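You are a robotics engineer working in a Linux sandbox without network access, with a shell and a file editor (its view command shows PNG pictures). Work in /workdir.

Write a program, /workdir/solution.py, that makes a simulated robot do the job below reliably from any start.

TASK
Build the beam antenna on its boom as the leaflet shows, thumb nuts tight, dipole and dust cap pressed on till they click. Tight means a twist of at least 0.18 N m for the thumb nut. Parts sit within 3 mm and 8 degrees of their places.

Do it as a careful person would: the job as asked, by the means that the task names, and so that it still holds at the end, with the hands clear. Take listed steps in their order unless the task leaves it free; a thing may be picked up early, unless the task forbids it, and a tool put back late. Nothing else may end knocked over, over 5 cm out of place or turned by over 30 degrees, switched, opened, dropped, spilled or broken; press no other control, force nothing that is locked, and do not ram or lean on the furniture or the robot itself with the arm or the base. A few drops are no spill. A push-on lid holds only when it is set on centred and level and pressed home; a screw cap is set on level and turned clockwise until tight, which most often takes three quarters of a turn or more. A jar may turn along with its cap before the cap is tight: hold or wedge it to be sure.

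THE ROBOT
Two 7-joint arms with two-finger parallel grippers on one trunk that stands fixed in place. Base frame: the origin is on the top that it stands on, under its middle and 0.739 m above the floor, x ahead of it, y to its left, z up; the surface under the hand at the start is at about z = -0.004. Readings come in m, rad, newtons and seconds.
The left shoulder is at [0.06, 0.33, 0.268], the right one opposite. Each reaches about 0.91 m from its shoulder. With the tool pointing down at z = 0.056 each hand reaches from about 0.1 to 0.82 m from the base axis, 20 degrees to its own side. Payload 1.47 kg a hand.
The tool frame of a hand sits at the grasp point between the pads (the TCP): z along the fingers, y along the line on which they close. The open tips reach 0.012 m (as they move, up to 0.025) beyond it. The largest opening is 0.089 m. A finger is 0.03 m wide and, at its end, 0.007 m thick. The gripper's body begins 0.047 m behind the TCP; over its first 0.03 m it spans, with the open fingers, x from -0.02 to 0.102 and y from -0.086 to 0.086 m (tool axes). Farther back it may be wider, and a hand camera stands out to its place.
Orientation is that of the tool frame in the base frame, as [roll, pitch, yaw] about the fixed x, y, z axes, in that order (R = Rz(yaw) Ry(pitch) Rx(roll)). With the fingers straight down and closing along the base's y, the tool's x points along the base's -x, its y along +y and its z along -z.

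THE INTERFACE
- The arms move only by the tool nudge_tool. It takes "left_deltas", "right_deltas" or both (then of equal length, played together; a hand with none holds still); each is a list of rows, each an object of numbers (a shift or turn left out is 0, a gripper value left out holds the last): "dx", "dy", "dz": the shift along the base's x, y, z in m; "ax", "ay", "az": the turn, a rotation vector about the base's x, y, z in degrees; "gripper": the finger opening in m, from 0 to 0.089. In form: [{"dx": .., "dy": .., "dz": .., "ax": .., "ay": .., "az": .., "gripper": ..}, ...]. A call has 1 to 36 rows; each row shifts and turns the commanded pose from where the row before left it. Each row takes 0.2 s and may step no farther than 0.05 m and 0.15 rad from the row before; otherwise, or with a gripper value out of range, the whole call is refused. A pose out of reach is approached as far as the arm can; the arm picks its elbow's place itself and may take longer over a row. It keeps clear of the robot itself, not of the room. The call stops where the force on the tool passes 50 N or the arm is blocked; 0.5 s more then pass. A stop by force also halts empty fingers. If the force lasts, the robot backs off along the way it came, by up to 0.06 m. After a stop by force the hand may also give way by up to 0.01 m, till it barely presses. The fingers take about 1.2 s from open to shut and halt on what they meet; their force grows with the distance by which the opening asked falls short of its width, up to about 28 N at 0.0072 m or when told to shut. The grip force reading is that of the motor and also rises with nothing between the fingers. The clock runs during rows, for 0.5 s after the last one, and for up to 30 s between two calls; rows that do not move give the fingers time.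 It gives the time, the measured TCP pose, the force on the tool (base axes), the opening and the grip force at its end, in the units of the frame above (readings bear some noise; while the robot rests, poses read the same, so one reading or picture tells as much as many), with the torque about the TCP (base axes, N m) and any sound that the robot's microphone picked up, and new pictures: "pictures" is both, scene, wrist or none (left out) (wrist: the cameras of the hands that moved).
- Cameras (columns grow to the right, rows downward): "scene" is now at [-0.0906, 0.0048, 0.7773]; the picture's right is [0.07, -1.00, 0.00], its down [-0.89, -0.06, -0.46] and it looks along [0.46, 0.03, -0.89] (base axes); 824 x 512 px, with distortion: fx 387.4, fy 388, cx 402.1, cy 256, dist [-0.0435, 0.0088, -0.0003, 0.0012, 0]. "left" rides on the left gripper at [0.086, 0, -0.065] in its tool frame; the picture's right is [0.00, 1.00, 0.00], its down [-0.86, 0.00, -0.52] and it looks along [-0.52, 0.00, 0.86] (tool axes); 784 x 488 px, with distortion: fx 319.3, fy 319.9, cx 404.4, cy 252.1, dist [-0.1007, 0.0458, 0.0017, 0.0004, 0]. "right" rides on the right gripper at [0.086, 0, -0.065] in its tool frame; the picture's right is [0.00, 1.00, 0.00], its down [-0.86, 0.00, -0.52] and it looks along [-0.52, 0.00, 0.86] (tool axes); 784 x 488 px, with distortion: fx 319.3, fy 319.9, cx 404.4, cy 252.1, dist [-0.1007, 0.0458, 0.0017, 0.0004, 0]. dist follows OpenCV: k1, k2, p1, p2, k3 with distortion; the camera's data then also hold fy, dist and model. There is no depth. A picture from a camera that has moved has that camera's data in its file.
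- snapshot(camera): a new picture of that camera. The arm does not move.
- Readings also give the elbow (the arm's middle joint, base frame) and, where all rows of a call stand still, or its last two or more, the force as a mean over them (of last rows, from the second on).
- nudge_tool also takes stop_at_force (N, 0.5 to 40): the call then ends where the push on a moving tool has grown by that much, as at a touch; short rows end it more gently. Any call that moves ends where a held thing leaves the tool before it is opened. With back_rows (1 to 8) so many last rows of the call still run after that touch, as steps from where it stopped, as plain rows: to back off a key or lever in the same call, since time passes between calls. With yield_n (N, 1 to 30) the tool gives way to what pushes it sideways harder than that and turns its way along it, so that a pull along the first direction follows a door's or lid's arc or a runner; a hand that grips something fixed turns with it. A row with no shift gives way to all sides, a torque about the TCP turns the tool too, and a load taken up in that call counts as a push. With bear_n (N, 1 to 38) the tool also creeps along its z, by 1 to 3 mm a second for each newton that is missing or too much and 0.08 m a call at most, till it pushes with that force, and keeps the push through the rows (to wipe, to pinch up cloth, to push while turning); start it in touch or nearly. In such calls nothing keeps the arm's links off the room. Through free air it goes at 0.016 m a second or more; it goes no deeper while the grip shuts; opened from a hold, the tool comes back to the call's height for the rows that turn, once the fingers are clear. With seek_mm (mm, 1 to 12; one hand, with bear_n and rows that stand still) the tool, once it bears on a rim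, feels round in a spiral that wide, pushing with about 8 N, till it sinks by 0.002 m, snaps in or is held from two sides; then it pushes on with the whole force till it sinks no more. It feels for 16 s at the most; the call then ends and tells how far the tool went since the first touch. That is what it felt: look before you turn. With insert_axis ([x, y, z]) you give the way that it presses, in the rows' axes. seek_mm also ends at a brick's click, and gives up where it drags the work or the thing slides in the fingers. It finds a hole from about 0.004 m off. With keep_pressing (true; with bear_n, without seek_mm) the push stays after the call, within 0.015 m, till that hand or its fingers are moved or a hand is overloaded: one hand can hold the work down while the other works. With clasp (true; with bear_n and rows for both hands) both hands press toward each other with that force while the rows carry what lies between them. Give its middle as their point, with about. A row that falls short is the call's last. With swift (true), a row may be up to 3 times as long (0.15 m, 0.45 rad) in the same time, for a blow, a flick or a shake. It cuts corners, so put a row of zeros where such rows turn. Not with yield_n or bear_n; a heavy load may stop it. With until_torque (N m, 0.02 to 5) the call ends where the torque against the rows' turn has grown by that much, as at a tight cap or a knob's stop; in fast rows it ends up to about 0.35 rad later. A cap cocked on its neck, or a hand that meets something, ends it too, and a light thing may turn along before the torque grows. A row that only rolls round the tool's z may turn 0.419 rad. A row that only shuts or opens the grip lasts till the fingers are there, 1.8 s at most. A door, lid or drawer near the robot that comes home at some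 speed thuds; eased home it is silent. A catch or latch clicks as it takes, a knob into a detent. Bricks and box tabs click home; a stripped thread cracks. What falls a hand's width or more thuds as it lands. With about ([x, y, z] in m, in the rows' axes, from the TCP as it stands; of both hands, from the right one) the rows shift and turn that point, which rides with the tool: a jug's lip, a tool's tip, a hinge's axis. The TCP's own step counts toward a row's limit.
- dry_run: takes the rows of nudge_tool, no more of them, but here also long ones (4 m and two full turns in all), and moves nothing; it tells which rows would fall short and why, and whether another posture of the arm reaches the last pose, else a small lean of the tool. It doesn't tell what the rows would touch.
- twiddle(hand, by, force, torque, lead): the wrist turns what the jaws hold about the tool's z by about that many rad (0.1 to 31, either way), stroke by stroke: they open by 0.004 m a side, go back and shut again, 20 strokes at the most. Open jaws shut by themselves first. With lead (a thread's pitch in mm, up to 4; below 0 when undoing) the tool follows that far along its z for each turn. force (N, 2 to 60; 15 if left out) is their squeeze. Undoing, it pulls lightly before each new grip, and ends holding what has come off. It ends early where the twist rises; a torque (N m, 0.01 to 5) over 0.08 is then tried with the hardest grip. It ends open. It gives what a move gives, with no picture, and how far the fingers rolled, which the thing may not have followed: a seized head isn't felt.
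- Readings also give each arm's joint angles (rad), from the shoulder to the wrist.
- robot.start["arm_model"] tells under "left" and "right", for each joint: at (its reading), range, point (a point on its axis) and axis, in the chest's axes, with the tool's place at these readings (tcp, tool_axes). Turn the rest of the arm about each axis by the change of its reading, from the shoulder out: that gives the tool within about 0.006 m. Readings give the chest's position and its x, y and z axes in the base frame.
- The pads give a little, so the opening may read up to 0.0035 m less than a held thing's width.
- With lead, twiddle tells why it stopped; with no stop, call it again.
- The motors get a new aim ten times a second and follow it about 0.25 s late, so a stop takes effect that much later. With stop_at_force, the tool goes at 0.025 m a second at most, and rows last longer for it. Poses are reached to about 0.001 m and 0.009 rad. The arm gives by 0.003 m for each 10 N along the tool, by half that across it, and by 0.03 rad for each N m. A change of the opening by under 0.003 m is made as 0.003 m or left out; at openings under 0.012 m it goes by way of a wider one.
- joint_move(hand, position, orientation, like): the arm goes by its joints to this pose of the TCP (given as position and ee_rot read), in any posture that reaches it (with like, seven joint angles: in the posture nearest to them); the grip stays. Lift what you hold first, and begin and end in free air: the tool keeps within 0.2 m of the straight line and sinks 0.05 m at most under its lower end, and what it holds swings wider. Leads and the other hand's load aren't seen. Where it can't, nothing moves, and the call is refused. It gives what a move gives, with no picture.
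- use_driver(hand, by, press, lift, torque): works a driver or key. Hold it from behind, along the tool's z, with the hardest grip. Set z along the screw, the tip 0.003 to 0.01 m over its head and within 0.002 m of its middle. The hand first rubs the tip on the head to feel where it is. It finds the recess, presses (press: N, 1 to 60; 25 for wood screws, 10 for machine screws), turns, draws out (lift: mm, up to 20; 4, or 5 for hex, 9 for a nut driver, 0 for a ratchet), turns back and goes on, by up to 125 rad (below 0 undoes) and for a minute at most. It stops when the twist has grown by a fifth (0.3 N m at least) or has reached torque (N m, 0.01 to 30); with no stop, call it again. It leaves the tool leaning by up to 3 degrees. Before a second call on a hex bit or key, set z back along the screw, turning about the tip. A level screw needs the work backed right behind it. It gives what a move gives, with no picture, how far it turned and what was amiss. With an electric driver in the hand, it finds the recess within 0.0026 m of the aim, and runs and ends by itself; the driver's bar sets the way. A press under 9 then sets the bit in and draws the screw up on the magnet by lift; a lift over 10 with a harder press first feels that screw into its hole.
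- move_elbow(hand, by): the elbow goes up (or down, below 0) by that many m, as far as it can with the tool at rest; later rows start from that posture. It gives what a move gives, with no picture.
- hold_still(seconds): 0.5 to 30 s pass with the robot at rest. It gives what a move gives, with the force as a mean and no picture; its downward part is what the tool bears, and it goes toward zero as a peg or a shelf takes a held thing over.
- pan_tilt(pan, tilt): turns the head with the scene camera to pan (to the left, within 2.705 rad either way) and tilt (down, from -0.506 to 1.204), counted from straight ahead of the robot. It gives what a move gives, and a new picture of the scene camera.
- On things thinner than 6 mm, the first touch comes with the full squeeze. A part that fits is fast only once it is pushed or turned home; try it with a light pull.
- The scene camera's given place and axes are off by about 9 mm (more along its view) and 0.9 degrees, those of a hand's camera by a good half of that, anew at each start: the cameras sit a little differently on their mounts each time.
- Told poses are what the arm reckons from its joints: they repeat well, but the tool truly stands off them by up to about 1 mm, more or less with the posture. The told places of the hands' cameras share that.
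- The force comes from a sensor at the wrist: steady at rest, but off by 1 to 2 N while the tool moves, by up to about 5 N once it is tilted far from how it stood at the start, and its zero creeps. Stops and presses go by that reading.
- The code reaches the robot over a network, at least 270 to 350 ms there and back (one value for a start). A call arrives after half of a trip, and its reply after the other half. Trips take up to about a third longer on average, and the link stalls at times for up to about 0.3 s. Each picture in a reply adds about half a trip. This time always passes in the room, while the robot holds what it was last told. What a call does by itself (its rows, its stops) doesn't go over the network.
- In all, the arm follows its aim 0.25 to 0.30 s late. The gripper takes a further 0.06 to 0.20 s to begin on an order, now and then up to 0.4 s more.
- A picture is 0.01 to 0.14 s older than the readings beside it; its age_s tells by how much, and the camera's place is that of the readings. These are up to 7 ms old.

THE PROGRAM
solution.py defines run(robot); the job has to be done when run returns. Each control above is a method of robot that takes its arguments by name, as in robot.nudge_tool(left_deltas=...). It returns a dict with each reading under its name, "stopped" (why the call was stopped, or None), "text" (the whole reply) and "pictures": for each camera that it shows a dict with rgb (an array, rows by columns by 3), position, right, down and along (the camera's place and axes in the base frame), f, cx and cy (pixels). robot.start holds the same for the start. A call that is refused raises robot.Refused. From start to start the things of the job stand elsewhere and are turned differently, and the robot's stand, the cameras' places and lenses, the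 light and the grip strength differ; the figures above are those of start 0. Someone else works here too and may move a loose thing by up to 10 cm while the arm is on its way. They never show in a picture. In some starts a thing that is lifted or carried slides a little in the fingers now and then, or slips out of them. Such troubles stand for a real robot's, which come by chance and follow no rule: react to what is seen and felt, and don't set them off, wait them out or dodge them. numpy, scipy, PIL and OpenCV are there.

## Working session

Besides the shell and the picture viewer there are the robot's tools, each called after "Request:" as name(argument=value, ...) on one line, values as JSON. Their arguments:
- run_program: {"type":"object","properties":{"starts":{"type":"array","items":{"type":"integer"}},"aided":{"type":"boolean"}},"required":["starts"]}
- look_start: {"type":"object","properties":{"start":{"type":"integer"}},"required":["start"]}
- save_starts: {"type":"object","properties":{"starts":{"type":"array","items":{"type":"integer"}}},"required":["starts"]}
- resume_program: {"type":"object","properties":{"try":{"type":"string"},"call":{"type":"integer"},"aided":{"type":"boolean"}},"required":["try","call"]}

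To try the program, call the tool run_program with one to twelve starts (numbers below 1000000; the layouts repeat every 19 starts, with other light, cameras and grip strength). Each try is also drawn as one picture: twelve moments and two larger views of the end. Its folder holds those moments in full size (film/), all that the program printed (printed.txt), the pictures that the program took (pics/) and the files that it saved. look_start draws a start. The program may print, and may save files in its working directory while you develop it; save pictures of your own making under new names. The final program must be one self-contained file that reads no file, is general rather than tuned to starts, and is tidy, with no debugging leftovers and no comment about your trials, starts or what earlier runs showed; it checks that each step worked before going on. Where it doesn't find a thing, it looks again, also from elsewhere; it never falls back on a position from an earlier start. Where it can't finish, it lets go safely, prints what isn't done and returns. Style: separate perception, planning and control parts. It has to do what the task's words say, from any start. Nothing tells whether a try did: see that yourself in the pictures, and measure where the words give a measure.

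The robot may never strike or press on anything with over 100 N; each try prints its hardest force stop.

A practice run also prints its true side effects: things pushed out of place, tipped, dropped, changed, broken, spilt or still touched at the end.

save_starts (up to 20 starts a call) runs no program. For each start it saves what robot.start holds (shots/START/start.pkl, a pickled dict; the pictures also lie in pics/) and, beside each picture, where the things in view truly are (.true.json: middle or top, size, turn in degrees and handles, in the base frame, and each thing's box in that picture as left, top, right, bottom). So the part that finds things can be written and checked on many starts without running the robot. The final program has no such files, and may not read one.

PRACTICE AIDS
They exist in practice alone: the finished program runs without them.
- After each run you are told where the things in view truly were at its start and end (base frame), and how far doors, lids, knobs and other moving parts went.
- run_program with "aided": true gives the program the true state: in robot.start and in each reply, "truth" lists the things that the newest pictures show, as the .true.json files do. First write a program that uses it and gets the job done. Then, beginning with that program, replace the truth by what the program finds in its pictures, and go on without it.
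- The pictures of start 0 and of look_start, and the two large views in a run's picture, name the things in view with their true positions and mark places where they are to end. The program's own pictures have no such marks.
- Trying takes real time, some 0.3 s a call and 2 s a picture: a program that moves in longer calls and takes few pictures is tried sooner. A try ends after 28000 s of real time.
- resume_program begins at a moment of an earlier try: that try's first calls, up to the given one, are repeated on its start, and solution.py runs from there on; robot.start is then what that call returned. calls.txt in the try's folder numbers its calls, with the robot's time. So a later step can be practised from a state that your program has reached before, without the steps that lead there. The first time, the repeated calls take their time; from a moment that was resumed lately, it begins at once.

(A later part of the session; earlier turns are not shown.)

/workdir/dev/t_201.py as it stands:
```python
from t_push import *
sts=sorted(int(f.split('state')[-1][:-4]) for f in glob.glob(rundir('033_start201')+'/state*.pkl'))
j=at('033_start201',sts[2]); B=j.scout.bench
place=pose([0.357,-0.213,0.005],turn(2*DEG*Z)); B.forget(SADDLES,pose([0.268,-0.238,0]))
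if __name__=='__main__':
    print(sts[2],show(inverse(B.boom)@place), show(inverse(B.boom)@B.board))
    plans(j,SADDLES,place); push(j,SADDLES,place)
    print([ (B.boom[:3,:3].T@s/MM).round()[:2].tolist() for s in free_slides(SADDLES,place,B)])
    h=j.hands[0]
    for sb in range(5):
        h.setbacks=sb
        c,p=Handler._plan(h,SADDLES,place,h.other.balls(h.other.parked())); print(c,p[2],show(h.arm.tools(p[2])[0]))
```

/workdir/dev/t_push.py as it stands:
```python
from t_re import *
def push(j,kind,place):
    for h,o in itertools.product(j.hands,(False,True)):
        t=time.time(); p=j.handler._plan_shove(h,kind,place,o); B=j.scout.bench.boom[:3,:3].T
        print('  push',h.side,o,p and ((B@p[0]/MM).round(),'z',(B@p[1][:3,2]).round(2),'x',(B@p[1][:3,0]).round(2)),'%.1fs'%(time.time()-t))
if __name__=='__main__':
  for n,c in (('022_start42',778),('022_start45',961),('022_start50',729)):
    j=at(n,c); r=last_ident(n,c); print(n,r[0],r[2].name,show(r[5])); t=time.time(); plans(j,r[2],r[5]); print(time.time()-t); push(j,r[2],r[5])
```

```bash
cd /workdir && sed -n 400,710p src/h_job.py; cat dev/build.sh; cat dev/x_201.py; cat dev/t_201b.py
```

```text
            raise Trouble(f"there is no place to lay the {kind.name} down")
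        hand.travel([start])
        hand.move(shifted(tools[i], 6 * MM * Z), 3 * MM, stop_at_force=4)
        hand.move(shifted(tools[i], -8 * MM * Z), MM, stop_at_force=3)
        hand.release(opening)
        hand.shift(-0.02 * tools[i][:3, 2] + 0.03 * Z, 0.01)
        self.bench.expect(kind, options[i][0])


class Fitter:
    """Sets held parts on the boom and makes them fast."""

    def __init__(self, scout, handler):
        self.scout, self.handler, self.link = scout, handler, scout.link

    @staticmethod
    def _stances(hand, tools, opening, rise):
        """Ranked postures from which the tool can go straight down to one of the poses."""
        planner = hand.planner(opening)
        ranked = planner.ranked(tools, np.zeros(len(tools)), -0.5 * MM)[:6]
        starts = [planner.backed_off(posture, rise * Z, -MM) for _, _, posture in ranked]
        return [start for start in starts if start is not None]

    def stances(self, hand, seat):
        """Postures from which the part, as it is held, can be lowered onto its seat."""
        places = seat.kind.alikes(seat.place)
        tools = [shifted(hand.boom @ place @ inverse(hand.held), seat.rest * Z) for place in places]
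        return self._stances(hand, tools, hand.width + 4 * MM, seat.entry - seat.rest + 0.03)

    def _present(self, hand, seat, stances):
        """Brings the held part just short of its mate; gives the seat's height."""
        hand.travel(stances)
        place = min(seat.kind.alikes(seat.place), key=lambda p: length(step_between(hand.boom @ p, hand.part)[3:]))
        hand.approach(shifted(hand.boom @ place @ inverse(hand.held), (seat.entry + 16 * MM) * Z))
        seen = self.scout.boom_in(hand, self.handler.inspect(hand, 0.15), seat)
        if seen is None:
            hand.shift(0.04 * Z)
            self.scout.find_boom_again(hand)
            raise Trouble("the boom has been moved")
        goal = stepped(hand.boom, step_between(hand.boom, seen) / 2) @ place
        hand.approach(shifted(goal @ inverse(hand.held), (seat.entry + 4 * MM) * Z))
        return goal[2, 3]

    @staticmethod
    def _dab(hand, free, floor):
        """Goes down until the part bears or is at the floor's height; gives the push and the way gone."""
        push, sunk = np.zeros(3), 0
        while push[2] < 3.5 and hand.part[2, 3] > floor:
            push, sunk = hand.feel(-2 * MM * Z) - free, sunk + 2 * MM
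            if hand.has_lost_part() or sunk > 0.03:
                raise Trouble(f"the {hand.kind.name} does not go down")
        return push, sunk

    @staticmethod
    def _held_back(hand, free, way):
        """Goes up by the way, unless a light pull shows that the part has caught; gives whether it has."""
        return any((hand.feel(2 * MM * Z) - free)[2] < -3.2 for _ in range(round(way / (2 * MM))))

    def _find_hole(self, hand, seat, height, free):
        """Dabs the part on its mate, here and there, until it sinks in; gives the push on it.

        A nut is turned a little at each dab, and counts as in only once its thread has caught.
        """
        start, aim, threaded = hand.pose, np.zeros(2), seat.kind is NUTS
        search = HoleSearch(hand.part[:3, 3] - (start @ hand.camera)[:3, 3])
        outward = unit((start[:3, 3] - hand.arm.shoulder) * [1, 1, 0])
        floor = height + seat.entry - (8 if threaded else 4.5) * MM
        for _ in range(20):
            push, sunk = self._dab(hand, free, floor)
            if hand.part[2, 3] <= floor and not threaded:
                return push
            at = hand.pose[:2, 3] - start[:2, 3]
            if threaded:
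                hand.spin_part(-22 * DEG)
            if self._held_back(hand, free, max(sunk, 6 * MM)):
                return self._dab(hand, free, floor)[0]
            if threaded:
                hand.spin_part(22 * DEG)
            search.missed(aim, at, push + 0.3 * push[2] * outward)
            before, aim = aim, search.next_aim()
            hand.feel(np.r_[aim - before, 0])
        raise Trouble(f"the {seat.name} does not find its mate")

    def set_on(self, hand, seat, stances):
        """Lowers the held part onto its mate until it bears, and lets go; a push fit is first pressed in the grip."""
        height = self._present(hand, seat, stances)
        free = hand.feel()
        self.link.sounds = ""
        push = self._find_hole(hand, seat, height, free)
        if seat.kind is not NUTS:
            push = self._lower(hand, free, push, height + seat.deepest)
            if hand.part[2, 3] > height + seat.rest + 4 * MM:
                raise Trouble(f"the {seat.name} does not go down")
        if seat.kind in PUSH_FITS:
            push = self._press(hand, free, push, 36 if seat.kind.long else 26, hand.pose[2, 3] - 2 * MM)
        self._relax(hand, free, push)
        hand.release(hand.width + 12 * MM)

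    @staticmethod
    def _lower(hand, free, push, floor):
        """Lets the part down along its mate until it bears or is at the floor's height; gives the push on it."""
        hand.ease(free, push)
        if hand.part[2, 3] > floor + 8 * MM:
            hand.shift((floor + 4 * MM - hand.part[2, 3]) * Z, 2 * MM, stop_at_force=6)
        push = hand.ease(free, hand.feel() - free)
        for _ in range(12):
            if push[2] > 3 or hand.part[2, 3] < floor:
                break
            step = MM if hand.part[2, 3] < floor + MM else 2 * MM
            push = hand.ease(free, hand.feel(-step * Z) - free, 3)
        return push

    def clicked(self):
        """Whether the part has been heard to go home more often than to come off."""
        heard = self.link.sounds.count
        return heard("snap") + heard("click") > heard("pop")

    def _press(self, hand, free, push, most, floor):
        """Presses harder and harder until there is a click, the push is at its most or the tool at the floor."""
        for _ in range(25):
            if self.clicked() or push[2] > most or hand.pose[2, 3] < floor:
                break
            push = hand.feel(-2 * MM * Z) - free
            push = hand.ease(free, push, 3.5 + 0.1 * push[2])
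        return push

    @staticmethod
    def _relax(hand, free, push):
        for _ in range(14):
            if push[2] < 4:
                break
            push = hand.ease(free, hand.feel((2 if push[2] > 8 else 1) * MM * Z) - free, 4)

    def _go_over(self, hand, seat, tips, opening, rise):
        """Sets the empty hand upright over a seat, with the finger tips this far above the part's place."""
        reach = tip_reach(min(opening, 0.03)) + tips
        now = hand.pose
        upright = pose(apply(hand.boom @ seat.place, reach * Z), align(now[:3, 2], -Z) @ now[:3, :3])
        shift, twist = hand.offset(upright)
        if length(shift[:2]) > 5 * MM or length(twist) > 5 * DEG or abs(hand.opening - opening) > 5 * MM:
            hand.shift(-0.04 * now[:3, 2], 0.01)
            hand.grip(opening)
            tools = [pose(upright[:3, 3], downward(azimuth * DEG)) for azimuth in range(0, 360, 30)]
            hand.travel(self._stances(hand, tools, opening, rise))
            upright = pose(upright[:3, 3], levelled(hand.pose)[:3, :3])
        if length(hand.offset(upright)[0]) > 3 * MM:
            hand.approach(upright)
        hand.settle(upright)

    def press_home(self, hand, seat):
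        """Presses on the part's top with the shut fingers until it clicks."""
        top = seat.kind.shape.corners[:, 2].max()
        self._go_over(hand, seat, top + seat.rest + 5 * MM, 0, 0.02)
        free = hand.feel()
        push = self._press(hand, free, np.zeros(3), 42, hand.pose[2, 3] - seat.rest - 9 * MM)
        self._relax(hand, free, push)
        hand.shift(0.01 * Z)
        hand.grip(0.05)

    def screw_down(self, hand, seat):
        """Turns a nut down its stud until the twist is well over what counts as tight."""
        torque = 0.26
        for _ in range(7):
            height = self.scout.on_seat(hand, seat)
            if height is None:
                raise Trouble(f"the {seat.name} does not show on its stud")
            self._go_over(hand, seat, max(height, 0) + NUTS.tips + MM, 38 * MM, 0.03)
            stopped = self.link.call("twiddle", hand=hand.side, by=31, force=15, torque=torque, lead=1.0)["stopped"]
            if stopped and "torque asked" in stopped:
                return
            if stopped:
                torque = max(torque - 0.02, 0.21)
        raise Trouble(f"the {seat.name} does not get tight")

    def fasten(self, hand, seat):
        if seat.kind is NUTS:
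            self.screw_down(hand, seat)
        elif seat.kind in PUSH_FITS and not self.clicked():
            self.press_home(hand, seat)
        hand.shift(-0.045 * hand.pose[:3, 2], 0.01)
        if seat.kind in PUSH_FITS and not self.clicked():
            raise Trouble(f"the {seat.name} did not click")


class Job:
    """Goes through the leaflet's steps, and tries each again where something has gone wrong."""

    def __init__(self, robot):
        self.link = Link(robot)
        self.hands = left, right = Hand(self.link, "left"), Hand(self.link, "right")
        left.other, right.other = right, left
        self.scout = Scout(self.link, self.hands)
        self.handler = self.fitter = None

    def set_up(self):
        self.scout.set_up()
        self.handler = Handler(self.scout)
        self.fitter = Fitter(self.scout, self.handler)

    def _holder(self):
        return next((hand for hand in self.hands if hand.kind), None)

    def _hold_ready(self, seat):
        """Gets the part into a hand that can set it on its seat; gives that hand and its postures for it."""
        shunned = None
        for _ in range(7):
            hand = self._holder() or self.handler.fetch(seat.kind, shunned)
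            while hand.holds_by_end() or hand.holds_from_below():
                hand = self.handler.pass_on(hand)
            stances = hand.holds_well() and self.fitter.stances(hand, seat)
            if stances:
                return hand, stances
            if hand.holds_well(8 * DEG):
                shunned = hand
            self.handler.put_down(hand, for_other=hand is shunned)
        raise Trouble(f"the {seat.kind.name} cannot be brought upright to its seat")

    def _sits(self, hand, seat, slack):
        """Whether the part stands at most so far over its seat. One that sits askew is picked up again."""
        height = self.scout.on_seat(hand, seat)
        if height is not None and height < slack:
            return True
        found = self.scout.near_seat(hand, seat)
        if found is None:
            return False
        off = step_between(hand.boom @ seat.place, found[0])
        if off[2] < slack and length(off[3:5 if seat.kind.spins == 0 else 6]) < 7 * DEG:
            return True
        if seat.kind is not NUTS:
            self.handler.pick(hand, seat.kind, *found)
        return False

    def build(self, seat):
        setter, mishaps, troubles = None, 0, []
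        for attempt in range(16):
            for hand in self.hands:
                hand.setbacks = attempt
            try:
                if mishaps >= 2 and self._holder():
                    mishaps = 0
                    self.handler.put_down(self._holder())
                    setter = None
                if setter is None or self._holder() or not self._sits(setter, seat, seat.entry + 2 * MM):
                    setter, stances = self._hold_ready(seat)
                    self.fitter.set_on(setter, seat, stances)
                self.fitter.fasten(setter, seat)
                if self._sits(setter, seat, 2.5 * MM):
                    self.scout.bench.built.append(seat)
                    return
            except Trouble as trouble:
                self._recover()
                troubles.append(str(trouble))
                if troubles.count(troubles[-1]) > 4:
                    raise
                print(f"{trouble}; trying again")
                mishaps = mishaps + 1 if self._holder() else 0
        raise Trouble(f"the {seat.name} could not be fitted")

    def _note_loss(self, hand):
        """If the hand has lost its part, notes where that may have fallen."""
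        if hand.has_lost_part():
            self.scout.bench.expect(hand.kind, pose([*hand.part[:2, 3], self.scout.bench.level + 0.01]))
            hand.release(hand.width + 8 * MM)

    def _recover(self):
        """Takes the hands off whatever they are near."""
        self.link.call("hold_still", seconds=1)
        for hand in self.hands:
            self._note_loss(hand)
            hand.shift(hand.planner().retreat(), 4 * MM, stop_at_force=8)
            self._note_loss(hand)

    def _let_go(self, hand):
        """Lays the held part down; where no free spot is in reach, on whatever is under the parked hand."""
        for attempt in range(3):
            hand.setbacks = attempt
            with contextlib.suppress(Trouble):
                self._recover()
                if hand.kind:
                    self.handler.put_down(hand)
                return
        hand.park()
        hand.shift((self.scout.bench.level - hand.pose[2, 3]) * Z, 0.01, stop_at_force=3)
        hand.release(hand.width + 10 * MM)
        hand.shift(0.05 * Z)

    def finish(self):
        """Lays down what is still held, and takes the hands away from the work."""
        for hand in self.hands:
            with contextlib.suppress(Trouble):
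                if hand.kind:
                    self._let_go(hand)
            with contextlib.suppress(Trouble):
                hand.park()


def run(robot):
    job = Job(robot)
    left_to_do = list(SEATS)
    try:
        job.set_up()
        for seat in SEATS:
            job.build(seat)
            left_to_do.remove(seat)
    except Exception as trouble:  # Whatever ends the job, the hands still have to let go and clear off.
        print(f"Stopped: {trouble}.")
    if job.scout.bench:
        job.finish()
    print("Not done: " + ", ".join(seat.name for seat in left_to_do) if left_to_do else "The antenna is built.")
#!/bin/bash
# build.sh [final | experiment-file]
cd /workdir
if [ "$1" = final ]; then cat src/*.py > solution.py; else
{ echo "import os; os.environ['OMP_NUM_THREADS']=os.environ['OPENBLAS_NUM_THREADS']='1'"; cat src/*.py; sed -e '/^exec(HOOKS)/{r dev/hooks.py' -e 'd}' dev/debug.py; [ -n "$1" ] && cat dev/$1.py; } > solution.py; fi
python -m py_compile solution.py && rm -rf __pycache__ && wc -l solution.py
def experiment(robot):
    j=revive(robot,'033_start201',144); h,o=j.hands; B=j.scout.bench
    place=pose([0.357,-0.213,0.005],turn(2*DEG*Z))
    o.shift(0.03*Z); o.park()
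    keep=list(B.loose); B.forget(SADDLES,pose([0.268,-0.238,0])); B.forget(SADDLES,place)
    c,(grip,opening,start)=Handler._plan(h,SADDLES,place); B.loose=keep
    h.grip(opening); goal=h.arm.tools(start)[0]
    q,good=h.arm.solve(shifted(goal,[0.02,0.05,0.08]),start); say('start',start,good,q)
    h.travel([q[0]]); say('at',h.posture)
    for g in (goal,shifted(goal,0.02*goal[:3,2]),shifted(goal,0.05*goal[:3,2]),shifted(goal,0.03*Z),shifted(goal,[0,0.02,0.03])):
        r=robot.dry_run(left_deltas=h.rows(*h.offset(g),0.01)); say('DRY',show(g),r['text'][:500])
    for d in (0.05,0.04,0.03,0.02,0.01,0,-0.01):
        q,good=h.arm.solve(shifted(goal,[0,d,0.03]),start)
        say('try',d,[(x/MM).round(1) for x in h.planner().gaps(q)],h._joint_move(q[0],0),h.posture)
from t_201 import *
kind=SADDLES; B.forget(kind,place); room=.5*MM
for shift in free_slides(kind,place,B):
    s='%12s'%(B.boom[:3,:3].T@shift/MM).round()[:2]
    for hand in j.hands:
        parked=hand.other.balls(hand.other.parked()); planner=hand.planner(0,parked)
        tools,costs=shoving_poses(kind,place,unit(shift),False); R=planner.ranked(tools,costs,room); ok=[]
        for k,(_,i,q) in enumerate(R[:120]):
            back=-0.06*tools[i][:3,2]; a,e=planner.backed_off(q,back,room),planner.backed_off(q,shift,room)
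            if a is not None and e is not None and planner.backed_off(e,back,room) is not None: ok.append(k); break
        s+=' | %s grip %.1f poses %d ok %s'%(hand.side,Handler._plan(hand,kind,shifted(place,shift),parked)[0],len(R),ok)
    print(s)
```

```bash
cd /workdir/dev && cat ed.py && cat hooks.py && cat t_201.py && cat ../src/e_arm.py
```

```text
def _f(f): return '/workdir/'+(f if '/' in f else 'src/'+f+'.py')
def sub(f,a,b):
    f=_f(f); s=open(f).read(); assert s.count(a)==1,(f,a,s.count(a)); open(f,'w').write(s.replace(a,b))
def between(f,a,b,new):
    "replaces from the start of a up to (not including) b"
    f=_f(f); s=open(f).read(); assert s.count(a)==1,(f,a,s.count(a)); i=s.index(a); j=s.index(b,i); open(f,'w').write(s[:i]+new+s[j:])
KINDS=[SADDLES,NUTS,CAPS,DIPOLES]+ELEMENTS
def wrapm(owner,name):
    def deco(g):
        f=getattr(owner,name) if owner else globals()[name]
        h=lambda *a,**k: g(f,*a,**k)
        if owner: setattr(owner,name,staticmethod(h) if isinstance(owner.__dict__[name],staticmethod) else h)
        else: globals()[name]=h
    return deco
_print=print
def print(*a,**k): say('PRINT',*a) if D.out and str(a[0]).strip() else _print(*a,**k)
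@wrapm(Job,'__init__')
def _(f,self,robot): f(self,robot); D.job=self
@wrapm(None,'calibrate')
def _(f,views,*a): r=f(views,*a); say('calibrate',_fmt(r),'%.2f'%support(views,BOOM,r[1])); return r
for o,n in ((Handler,'put_down'),(Handler,'pass_on'),(Fitter,'press_home'),(Scout,'find_boom_again'),(Scout,'near_seat')): trace(o,n,True)
@wrapm(Handler,'_plan_shove')
def _(f,self,hand,kind,place,on_top):
    r=f(self,hand,kind,place,on_top); say('## shove',hand.side,on_top,r and ((r[0]/MM).round(),r[1][:3,2].round(2))); return r
@wrapm(None,'identify')
def _(f,views,kind,spot,bench):
    p,m=f(views,kind,spot,bench); record('identify',kind,[getattr(v,'n',0) for v in views],spot,p); say('identify',kind.name,show(p),'%.2f'%m,true_near(kind,p)); return p,m
@wrapm(Hand,'view')
def _(f,self,*a): v=f(self,*a); v.n=D.n; return v
@wrapm(Scout,'examine')
def _(f,self,hand,kind,spot):
    r=f(self,hand,kind,spot)
    if not r: say('EMPTY',kind.name,show(spot))
    return r
@wrapm(Scout,'on_seat')
def _(f,self,hand,seat):
    r=f(self,hand,seat); say('on_seat',None if r is None else round(r/MM,1),true_near(seat.kind,shifted(hand.boom@seat.place,(r or 0)*Z))); return r
@wrapm(Handler,'_take')
def _(f,self,hand,kind,place,views,grip,opening,start):
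    say('take',hand.side,_fmt(grip),'slant %.0f'%(angle_between((place@grip.tool)[:3,2],-Z)/DEG),'spare %.0f'%((opening-grip.width)/MM)); return f(self,hand,kind,place,views,grip,opening,start)
def record(*a):
    if D.log: _P(open('rec.pkl','ab')).dump((D.n,)+a)
@wrapm(Handler,'inspect')
def _(f,hand,*a):
    b=hand.held; v=f(hand,*a); record('inspect',hand.kind,b,hand.held)
    d=np.r_[(hand.held[:3,3]-b[:3,3])/MM,turn_vector(hand.held[:3,:3]@b[:3,:3].T)/DEG][[0,2,4]]
    say('inspect'+' SLID'*bool(abs(d).max()>1),d.round(1),'sup %.2f'%support([v],hand.kind.shape,hand.part),'open %.1f'%(hand.opening/MM),true_near(hand.kind,hand.part)); return v
@wrapm(Scout,'boom_in')
def _(f,self,hand,view,seat):
    r=f(self,hand,view,seat); D.seen=r
    if r is None: say('BOOM not seen')
    return r
@wrapm(Fitter,'_find_hole')
def _(f,self,hand,seat,*a):
    r=f(self,hand,seat,*a); S=hand.boom@seat.place
    say('hole: part',(apply(inverse(S),hand.part[:3,3])/MM).round(1),'seen',(apply(inverse(S),(D.seen@seat.place)[:3,3])/MM).round(1),'cam',(S[:3,:3].T@hand.pose[:3,0]).round(1),'F',r.round(1)); return r
@wrapm(HoleSearch,'missed')
def _(f,self,aim,at,push): say('   miss',aim/MM,(at/MM).round(1),push.round(1)); f(self,aim,at,push)
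class _P(pickle.Pickler):
    def persistent_id(s,o):
        if isinstance(o,Kind): return ('K',KINDS.index(o))
        if isinstance(o,Seat): return ('S',SEATS.index(o))
        if isinstance(o,Sighting): return ('G',(KINDS.index(o.kind),o.place.tolist(),float(o.votes)))
        if isinstance(o,(Hand,Link,Bench,Arm,View,Scout,Handler,Fitter)): return ('X',0)
class _U(pickle.Unpickler):
    def persistent_load(s,p): return KINDS[p[1]] if p[0]=='K' else SEATS[p[1]] if p[0]=='S' else Sighting(KINDS[p[1][0]],np.array(p[1][1]),p[1][2]) if p[0]=='G' else Ellipsis
def _objs(j): return [j.scout,j.scout.bench,*j.hands]
def dump(job):
    if D.log: _P(open('state%d.pkl'%D.n,'wb')).dump([dict(o.__dict__) for o in _objs(job)])
@wrapm(Job,'build')
def _(f,self,seat): say('## build',seat.name); dump(self); return f(self,seat)
def revive(robot,run,call):
    d='/workdir/runs/'+run; S=_U(open(f'{d}/state{call}.pkl','rb')).load(); D.n=call
    class F: start=dict(pickle.load(open('/workdir/shots/0/start.pkl','rb'))); Refused=robot.Refused
    j=Job(F); j.link.robot=robot; j.link.readings.update(robot.start)
    j.scout.bench=Bench(S[1]['boom'],S[1]['shoulders'])
    for o,st in zip(_objs(j),S): o.__dict__.update({k:v for k,v in st.items() if v is not Ellipsis and k!='hands'})
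    for h in j.hands: h.bench=j.scout.bench; h.arm=Arm(robot.start['arm_model'][h.side],np.array(j.link.readings['chest position']))
    j.handler=Handler(j.scout); j.fitter=Fitter(j.scout,j.handler)
    if type(robot).__name__!='Replay': j.link.call('hold_still',seconds=0.5)
    return j
from t_push import *
sts=sorted(int(f.split('state')[-1][:-4]) for f in glob.glob(rundir('033_start201')+'/state*.pkl'))
j=at('033_start201',sts[2]); B=j.scout.bench
place=pose([0.357,-0.213,0.005],turn(2*DEG*Z)); B.forget(SADDLES,pose([0.268,-0.238,0]))
if __name__=='__main__':
    print(sts[2],show(inverse(B.boom)@place), show(inverse(B.boom)@B.board))
    plans(j,SADDLES,place); push(j,SADDLES,place)
    print([ (B.boom[:3,:3].T@s/MM).round()[:2].tolist() for s in free_slides(SADDLES,place,B)])
    h=j.hands[0]
    for sb in range(5):
        h.setbacks=sb
        c,p=Handler._plan(h,SADDLES,place,h.other.balls(h.other.parked())); print(c,p[2],show(h.arm.tools(p[2])[0]))


# ======================================================================
# Planning
# ======================================================================

def chain(a, b, radius, count):
    """Balls (x, y, z, radius in mm) in a row from a to b."""
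    return [[*p, radius] for p in np.linspace(a, b, count)]


# Balls that fill each link of the right arm with all joints at zero, from its shoulder.
LINK_BALLS = (
    chain((0, 0, -245), (0, 0, 0), 48, 10),
    chain((0, 30, 0), (0, 90, 0), 52, 3),
    chain((0, 90, 45), (0, 75, 125), 42, 3) + chain((0, 35, 130), (0, 0, 150), 48, 2),
    chain((0, 0, 195), (52, 0, 293), 47, 4),
    chain((52, -45, 293), (52, -85, 293), 46, 2) + chain((35, -80, 335), (-25, -55, 410), 38, 3)
    + chain((-25, -10, 420), (-25, 0, 460), 42, 2),
    chain((-25, 0, 490), (-25, 0, 545), 40, 3) + chain((-25, 40, 570), (-25, 65, 635), 36, 3),
    chain((-25, 5, 635), (-101, 0, 625), 44, 3) + chain((-101, 0, 660), (-101, 0, 720), 41, 3),
)


def hand_balls(opening):
    """Balls that fill the gripper, in the tool's axes; the fingers' come last."""
    half, tip = opening / MM / 2, tip_reach(opening) / MM
    balls = chain((0, -14, -122), (0, 14, -122), 38, 2) + chain((0, -24, -95), (0, 24, -95), 30, 3)
    balls += chain((0, -30, -68), (0, 30, -68), 22, 3) + chain((-48, 0, -112), (-48, 0, -92), 20, 2)
    balls += chain((15, -37, -59), (15, 37, -59), 11, 6) + chain((-14, -37, -59), (-14, 37, -59), 11, 6)
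    balls += [[91, 0, -76, 20], [66, 0, -98, 11], [48, 0, -110, 12], [0, -43, -164, 12]]
    knuckle = bearing(np.arccos((half - 9) / 55) - 26 * DEG)
    for side in (1, -1):
        balls += [[0, side * (half + 26), tip - 62, 11], [0, side * (half + 11), tip - 53, 16]]
        balls += [[0, side * (35 + out * knuckle[0]), out * knuckle[1] - 91, 9] for out in (34, 49)]
    for side in (1, -1):
        balls += chain((0, side * (half + 7), tip - 14), (0, side * (half + 7), tip - 36), 7, 3)
        for back in (3.5, 15, 30):
            balls += chain((-12, side * (half + 3.5), tip - back), (12, side * (half + 3.5), tip - back), 3.5, 3)
        balls += [[x, side * (half + y), tip - 1, 1] for x in (-14, 14) for y in (1, 6.5)]
    return np.array(balls) * MM


FINGER_BALLS = 32


class Arm:
    """Kinematics of one arm, for many postures at once."""

    def __init__(self, model, chest):
        self.axes = unit(model["axis"])
        self.points = np.array(model["point"]) + chest
        self.tool = pose(np.array(model["tcp"]) + chest, turn(turn_vector(np.array(model["tool_axes"]).T)))
        self.low, self.high = np.array(model["range"]).T
        links = self.links(-np.array(model["at"]))[0]
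        self.points = np.array([apply(link, p) for link, p in zip(links, self.points)])
        self.axes = np.array([link[:3, :3] @ a for link, a in zip(links, self.axes)])
        self.tool = links[7] @ self.tool
        self.shoulder = self.points[0]

    def links(self, postures):
        """How the base and the seven links have moved from the zero posture."""
        postures = np.atleast_2d(postures)
        moves = np.tile(np.eye(4), (len(postures), 8, 1, 1))
        turns = turn((postures[..., None] * self.axes).reshape(-1, 3)).reshape(-1, 7, 3, 3)
        moves[:, 1:, :3, :3] = turns
        moves[:, 1:, :3, 3] = self.points - np.einsum("njab,jb->nja", turns, self.points)
        for i in range(2, 8):
            moves[:, i] = moves[:, i - 1] @ moves[:, i]
        return moves

    def tools(self, postures):
        return self.links(postures)[:, 7] @ self.tool

    def balls(self, postures, on_tool):
        """Middles, radii and link numbers of the arm's balls and of those that ride on the tool."""
        links = self.links(postures)
        frames = [links[:, i] @ pose(self.shoulder) for i in range(7)] + [links[:, 7] @ self.tool]
        mirror = np.array([1, -np.sign(self.shoulder[1]), 1, 1])
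        groups = [mirror * group * MM for group in LINK_BALLS] + [on_tool]
        middles = [g[:, :3] @ f[:, :3, :3].transpose(0, 2, 1) + f[:, None, :3, 3] for f, g in zip(frames, groups)]
        return (np.concatenate(middles, 1), np.concatenate(groups)[:, 3],
                np.repeat(np.arange(8), [len(g) for g in groups]))

    def solve(self, goals, seeds, rounds=20):
        """Postures near the seeds, with joint 3 kept, for the tool poses; and which of them get there."""
        postures, free = np.array(seeds, float, ndmin=2), [0, 1, 3, 4, 5, 6]
        goals = np.broadcast_to(goals, (len(postures), 4, 4))
        for _ in range(rounds):
            links = self.links(postures)
            tools = links[:, 7] @ self.tool
            twist = turn_vector(goals[:, :3, :3] @ tools[:, :3, :3].transpose(0, 2, 1))
            error = np.c_[goals[:, :3, 3] - tools[:, :3, 3], 0.3 * twist]
            axes = np.einsum("njab,jb->nja", links[:, :7, :3, :3], self.axes)
            points = np.einsum("njab,jb->nja", links[:, :7, :3, :3], self.points) + links[:, :7, :3, 3]
            slopes = np.concatenate([np.cross(axes, tools[:, None, :3, 3] - points), 0.3 * axes], 2)[:, free]
            normal = slopes @ slopes.transpose(0, 2, 1) + 2e-5 * np.eye(6)
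            step = np.linalg.solve(normal, slopes @ error[..., None])[..., 0]
            postures[:, free] += step / np.maximum(1, np.abs(step).max(1, keepdims=True) / 0.6)
        middle = (self.low + self.high) / 2
        postures = middle + wrap(postures - middle)
        return postures, (length(error) < 0.3 * MM) & (self.room(postures) > 0.02)

    def room(self, postures):
        """How far the joints are from their ends."""
        return np.minimum(postures - self.low, self.high - postures).min(-1)

    def reach(self, goals, swivels):
        """Elbow-up postures for the tool poses, with joint 3 at the swivels."""
        wrists = goals[:, :3, 3] - 0.2 * goals[:, :3, 2] - self.shoulder
        seeds = np.tile([0, 0, 0, 2.3, 0, 0.85, 0], (len(goals), 1))
        seeds[:, 0] = heading(wrists.T) * self.axes[0, 2] - swivels
        seeds[:, 2] = swivels
        seen = np.einsum("nab,na->nb", self.tools(seeds)[:, :3, :3], goals[:, :3, 0])
        seeds[:, 6] = heading(seen.T) * (self.axes[6] @ self.tool[:3, 2])
        return self.solve(goals, seeds)
```

```bash
cd /workdir && cat src/d_find.py
```

```text
def brush(size):
    return cv2.getStructuringElement(cv2.MORPH_ELLIPSE, (size, size))


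def ring(radius):
    return cv2.circle(np.zeros((2 * radius + 1,) * 2, np.uint8), (radius, radius), radius, 1)


class TopView:
    """A view redrawn from straight above, with only what lies in the open."""

    CELL = 1.5 * MM

    def __init__(self, view, bench):
        self.view, self.level = view, bench.level
        self.frame = bench.frame @ pose([bench.X_RANGE[0], bench.Y_RANGE[0], 12 * MM])
        x, y = np.meshgrid(*[np.arange(0, high - low, self.CELL) for low, high in (bench.X_RANGE, bench.Y_RANGE)])
        points = apply(self.frame, np.stack([x, y, 0 * x], -1))
        pixels = view.project(points)
        steep = unit(view.eye - points)[..., 2] > 0.42
        furniture, dark, foot = [view.sample(pixels, mask) > 0 for mask in bench.masks(view)]
        self.open = view.shows(pixels) & steep & ~furniture
        self.bare, self.foot = self.open & ~dark, self.open & foot
        colours = view.sample(pixels)
        self.relative = colours / self._usual(colours[self.bare])
        grey = self.relative.mean(-1)
        ground = cv2.medianBlur(np.where(self.bare, np.clip(100 * grey, 60, 255), 100).astype(np.uint8), 55) / 100
        self.shade = grey / np.where(self.foot, self._usual(grey[self.foot]), ground)
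        self.coloured = self.relative.max(-1) > 1.45 * self.relative.min(-1) + 0.08

    @staticmethod
    def _usual(values):
        return np.maximum(np.median(values, 0), 0.01) if len(values) else 1.0

    def mask(self, colour, darker_than=0.72):
        """Which cells have a part's colour, taken against the bench's own."""
        r, g, b = np.moveaxis(self.relative, -1, 0)
        if colour == "black":
            return (self.shade < darker_than) & ~self.coloured & (self.bare | self.foot)
        if colour == "white":
            return (self.shade > 1.25) & ~self.coloured & (g > 1.05)
        if colour == "brass":
            around = cv2.erode(self.shade, ring(5))
            glinting = (around > 1.15) & (around > self.shade + 0.3) & (cv2.erode(g, ring(5)) > 1.1)
            return (((g > 1.3 * b) & (r > 0.95 * g) & (r < 1.5 * g) & (r > 0.8) & (b > 0.22 * r))
                    | (cv2.dilate(glinting.astype(np.uint8), brush(15)) > 0))
        if colour == "orange":
            return (r > 1.6 * g) & (g > 1.2 * b) & (r > 0.6)
        if colour == "red":
            return (r > 2.6 * g) & (g < 1.5 * b + 0.08) & (r > 0.5)
        if colour == "gold":
            return (g > 2.2 * b) & (r > g) & (r < 1.8 * g) & (r > 0.8)
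        if colour == "green":
            return (g > 1.6 * r) & (g > 1.3 * b) & (g > 0.4)
        return (b > 1.8 * r) & (b > 1.3 * g) & (b > 0.5)

    def sees(self, point):
        """Whether a part at this place would show."""
        cell = apply(inverse(self.frame), self.view.on_level(self.view.project(point), self.frame[2, 3]))
        cells = cell[:2] / self.CELL + np.array([[(0, 0), (9, 0), (-9, 0), (0, 9), (0, -9)]])
        return self.view.sample(cells, self.bare.astype(np.uint8)).all()

    def spots(self, kind):
        """Patches that may be such a part: a level pose with y along the patch, and how well it suits, up to 1."""
        shades = (0.72, 0.64, 0.57, 0.5, 0.44) if kind.colour == "black" else (None,)
        patches = [patch for shade in shades for patch in self._patches(kind, self.mask(kind.colour, shade))]
        found = []
        for place, suits in sorted(patches, key=lambda patch: -patch[1]):
            if all(length(place[:3, 3] - better[:3, 3]) > 0.018 for better, _ in found):
                found.append((place, suits))
        return found

    def _patches(self, kind, mask):
        mask = (mask & self.open).astype(np.uint8)
        slim = kind in ELEMENTS or kind is NUTS
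        if kind is DIPOLES:
            plug = cv2.dilate((self.mask("brass") & self.open).astype(np.uint8), brush(9))
            mask |= plug & cv2.morphologyEx(mask, cv2.MORPH_CLOSE, brush(21))
        else:
            mask = cv2.morphologyEx(mask, cv2.MORPH_CLOSE, brush(13 if kind is CAPS else 7))
        solid = cv2.morphologyEx(mask, cv2.MORPH_OPEN, brush(3 if slim else 9))
        size = np.sort(np.ptp(kind.shape.pieces[0], axis=0))
        usual = 1.25 * size[1] * size[2] / self.CELL ** 2
        _, _, stats, middles = cv2.connectedComponentsWithStats(solid)
        for share, middle in zip(stats[1:, cv2.CC_STAT_AREA] / usual, middles[1:]):
            if not 0.2 < share < 3:
                continue
            angle, suits = self._longest_line(mask, middle) if kind.long else (0, self._plain_around(middle))
            suits = suits ** 3 * min(1.0, 1.5 * share, 1.7 / share) ** 2
            if kind.colour == "black":
                suits *= self._sharp_around(middle)
            if middle[0] > mask.shape[1] - 0.07 / self.CELL:
                suits *= 0.2
            if suits > 0.03:
                place = self.frame @ pose([*middle * self.CELL, 0], turn((angle - np.pi / 2) * Z))
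                height = self.level + (24 if kind.long else 10) * MM
                place[:3, 3] = self.view.on_level(self.view.project(place[:3, 3]), height)
                yield place, suits

    def _sharp_around(self, middle):
        """How surely a dark patch has a sharp rim on all sides, which a shadow has not."""
        cells = middle + rod(np.zeros(3), Z, 1)[:24, None, :2] * np.arange(24)[:, None]
        light = np.log(self.view.sample(cells, self.relative).mean(-1) + 0.05)
        shown = np.minimum.accumulate(self.view.sample(cells, self.open.astype(np.uint8)), 1)
        inside = np.percentile(light[:, 2:6], 70)
        rise = np.minimum(light[:, 8:] - light[:, 5:-3], 0.6 * (light[:, 8:] - inside)) * shown[:, 8:]
        sharp = np.clip((rise.max(1) - 0.07) / 0.12, 0.3 * (1 - shown[:, 14]), 1)
        return np.interp(sharp.mean(), (0.45, 0.9), (0, 1)) ** 2

    def _plain_around(self, middle):
        cells = middle + rod(np.zeros(3), Z, 0.025 / self.CELL)[None, :24, :2]
        return 1 - 0.6 * min(1.0, 2 * self.view.sample(cells, (self.coloured & self.open).astype(np.float32)).mean())

    def _longest_line(self, mask, middle):
        angles = np.arange(0, np.pi, 2 * DEG)
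        steps = np.arange(-0.07, 0.07, self.CELL) / self.CELL
        lines = middle + steps[:, None] * np.c_[np.cos(angles), np.sin(angles)][:, None]
        filled = self.view.sample(lines, cv2.dilate(mask, brush(13)).astype(np.float32)).mean(1)
        smooth = sum((9 - abs(k)) * np.roll(filled, k) for k in range(-8, 9))
        return angles[smooth.argmax()], filled.max()


def meeting_point(views, points, near):
    """Where the lines of sight to the points come closest to each other."""
    normal, push = 0.003 * np.eye(3), 0.003 * near
    for view, point in zip(views, points):
        sight = unit(point - view.eye)
        across = np.eye(3) - np.outer(sight, sight)
        normal, push = normal + across, push + across @ point
    return np.linalg.solve(normal, push)


def identify(views, kind, spot, bench):
    """The pose of the part near a spot, whichever way it lies, and how well the views bear it out."""
    def evidence(place):
        adrift = abs(bench.height_over(apply(place, kind.shape.corners)).min())
        edges = (edge_votes(views, kind.shape, place) - np.interp(adrift / MM, (1.5, 3.5), (0.4, 0.5))).sum()
        return edges + sum(plug_votes(view, place) for view in views if kind is DIPOLES)

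    place = max((fit_resting(views, kind, spot, rest) for rest in kind.rests), key=evidence)
    if kind in ELEMENTS and place[2, 2] < 0:
        place = place @ pose(axes=turn(np.pi * Y))
    return place, support(views, kind.shape, place)


def plug_votes(view, place):
    """How clearly brass shows where a dipole in this pose has its plug; below zero where it should but does not."""
    points = np.mgrid[-5:6:2.5, -9:10:3, -18:-11:3].reshape(3, -1).T * MM
    in_sight = DIPOLE.crossings(apply(inverse(place), view.eye), points).argmin(1) == DIPOLE.materials.index("brass")
    pixels = view.project(apply(place, points))
    white = view.sample(view.project(apply(place, [[15 * MM * Y, -15 * MM * Y]])))[0].max(0)
    _, green, blue = ((view.sample(pixels[None])[0] + 5) / (white + 5)).T
    votes = np.clip((green / blue - 1.08) / 0.12, 0, 1) * (green > 0.45) - 0.15
    return np.clip(votes[in_sight & view.shows(pixels)].sum(), -10, 20)


def fit_resting(views, kind, spot, rest):
    """The best pose of a part near a spot, if it lies in about this way."""
    upright = abs(rest[2, 2]) > 0.999
    if kind.long or (upright and not kind.spins):
        angles = [0]
    else:
        angles = range(0, 180 if upright else 360, 30 if kind.spins else 45)
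    slides = range(-36, 37, 9) if kind in ELEMENTS else (0,)
    tried = []
    for angle, slide, rise in itertools.product(angles, slides, (0, 4, -4) if len(angles) * len(slides) < 7 else (0,)):
        guess = spot @ pose(np.array([0, slide, rise]) * MM, turn(angle * DEG * Z) @ rest)
        tried.append(fit_pose(views, kind.shape, guess, leeway(6, (1, 1, 15), guess[:3, :3].T), (12, 9, 6, 4)))
    tried.sort(key=lambda place: -support(views, kind.shape, place))
    place, _ = best_fit(views, kind.shape, tried[:3], leeway(4, 8), (7, 5, 4, 3, 3, 2, 2))
    jogs = [shifted(place, 2.5 * MM * d) for d in (0 * Z, Z, -Z, X, -X, Y, -Y)]
    place, _ = best_fit(views, kind.shape, jogs, leeway(3, 5), (4, 3, 3, 2, 2))
    return refine(views, kind.shape, place)


def refine(views, shape, place):
    """A last fit of a lying part, which is taken to lie flat unless the views clearly say otherwise."""
    free, merit = best_fit(views, shape, [place], leeway(2, 4), (4, 3, 2, 2))
    flat = levelled(free)
    slight = (length(step_between(free, flat)[3:]) < 10 * DEG
              or length(apply(free, shape.corners) - apply(flat, shape.corners)).max() < 3 * MM)
    flat, flat_merit = best_fit(views, shape, [flat], leeway(2, (0.02, 0.02, 4), flat[:3, :3].T), (3, 2, 2))
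    return flat if flat_merit > merit - (0.15 if slight else 0) else free


def best_fit(views, shape, guesses, stiffness, reaches):
    """Of the fits from several guesses the one that the views bear out best, and how well."""
    places = [fit_pose(views, shape, guess, stiffness, reaches) for guess in guesses]
    merits = [support(views, shape, place) for place in places]
    return places[np.argmax(merits)], max(merits)


def find_in_hand(view, shape, tool, held):
    """A part's pose between the jaws, and how well the view bears it out.

    One view hardly tells depth, so the part is taken to have slid straight down, if at all, unless that fits badly.
    """
    before = tool @ held
    place, merit = best_fit([view], shape, [before], leeway(0.1, 0.1), (3, 2, 2))
    sunk = [shifted(before, -depth * MM * Z) for depth in range(-2, 7, 2)]
    anywhere = [tool @ shifted(held, np.array([x, 0, z]) * MM) for x in range(-8, 9, 4) for z in (-3, 0, 3)]
    for guesses, stiffness, gain in ((sunk, leeway((0.1, 0.1, 3), 0.2, before[:3, :3].T), 0.05),
                                     (anywhere, leeway((3, 0.1, 3), (0.1, 5, 0.1), held[:3, :3].T), 0.2)):
        slid, slid_merit = best_fit([view], shape, guesses, stiffness, (6, 5, 4, 3, 2, 2))
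        if slid_merit > max(merit + gain, 0.28):
            place, merit = slid, slid_merit
        if merit > 0.6:
            break
    return inverse(tool) @ place, merit
```

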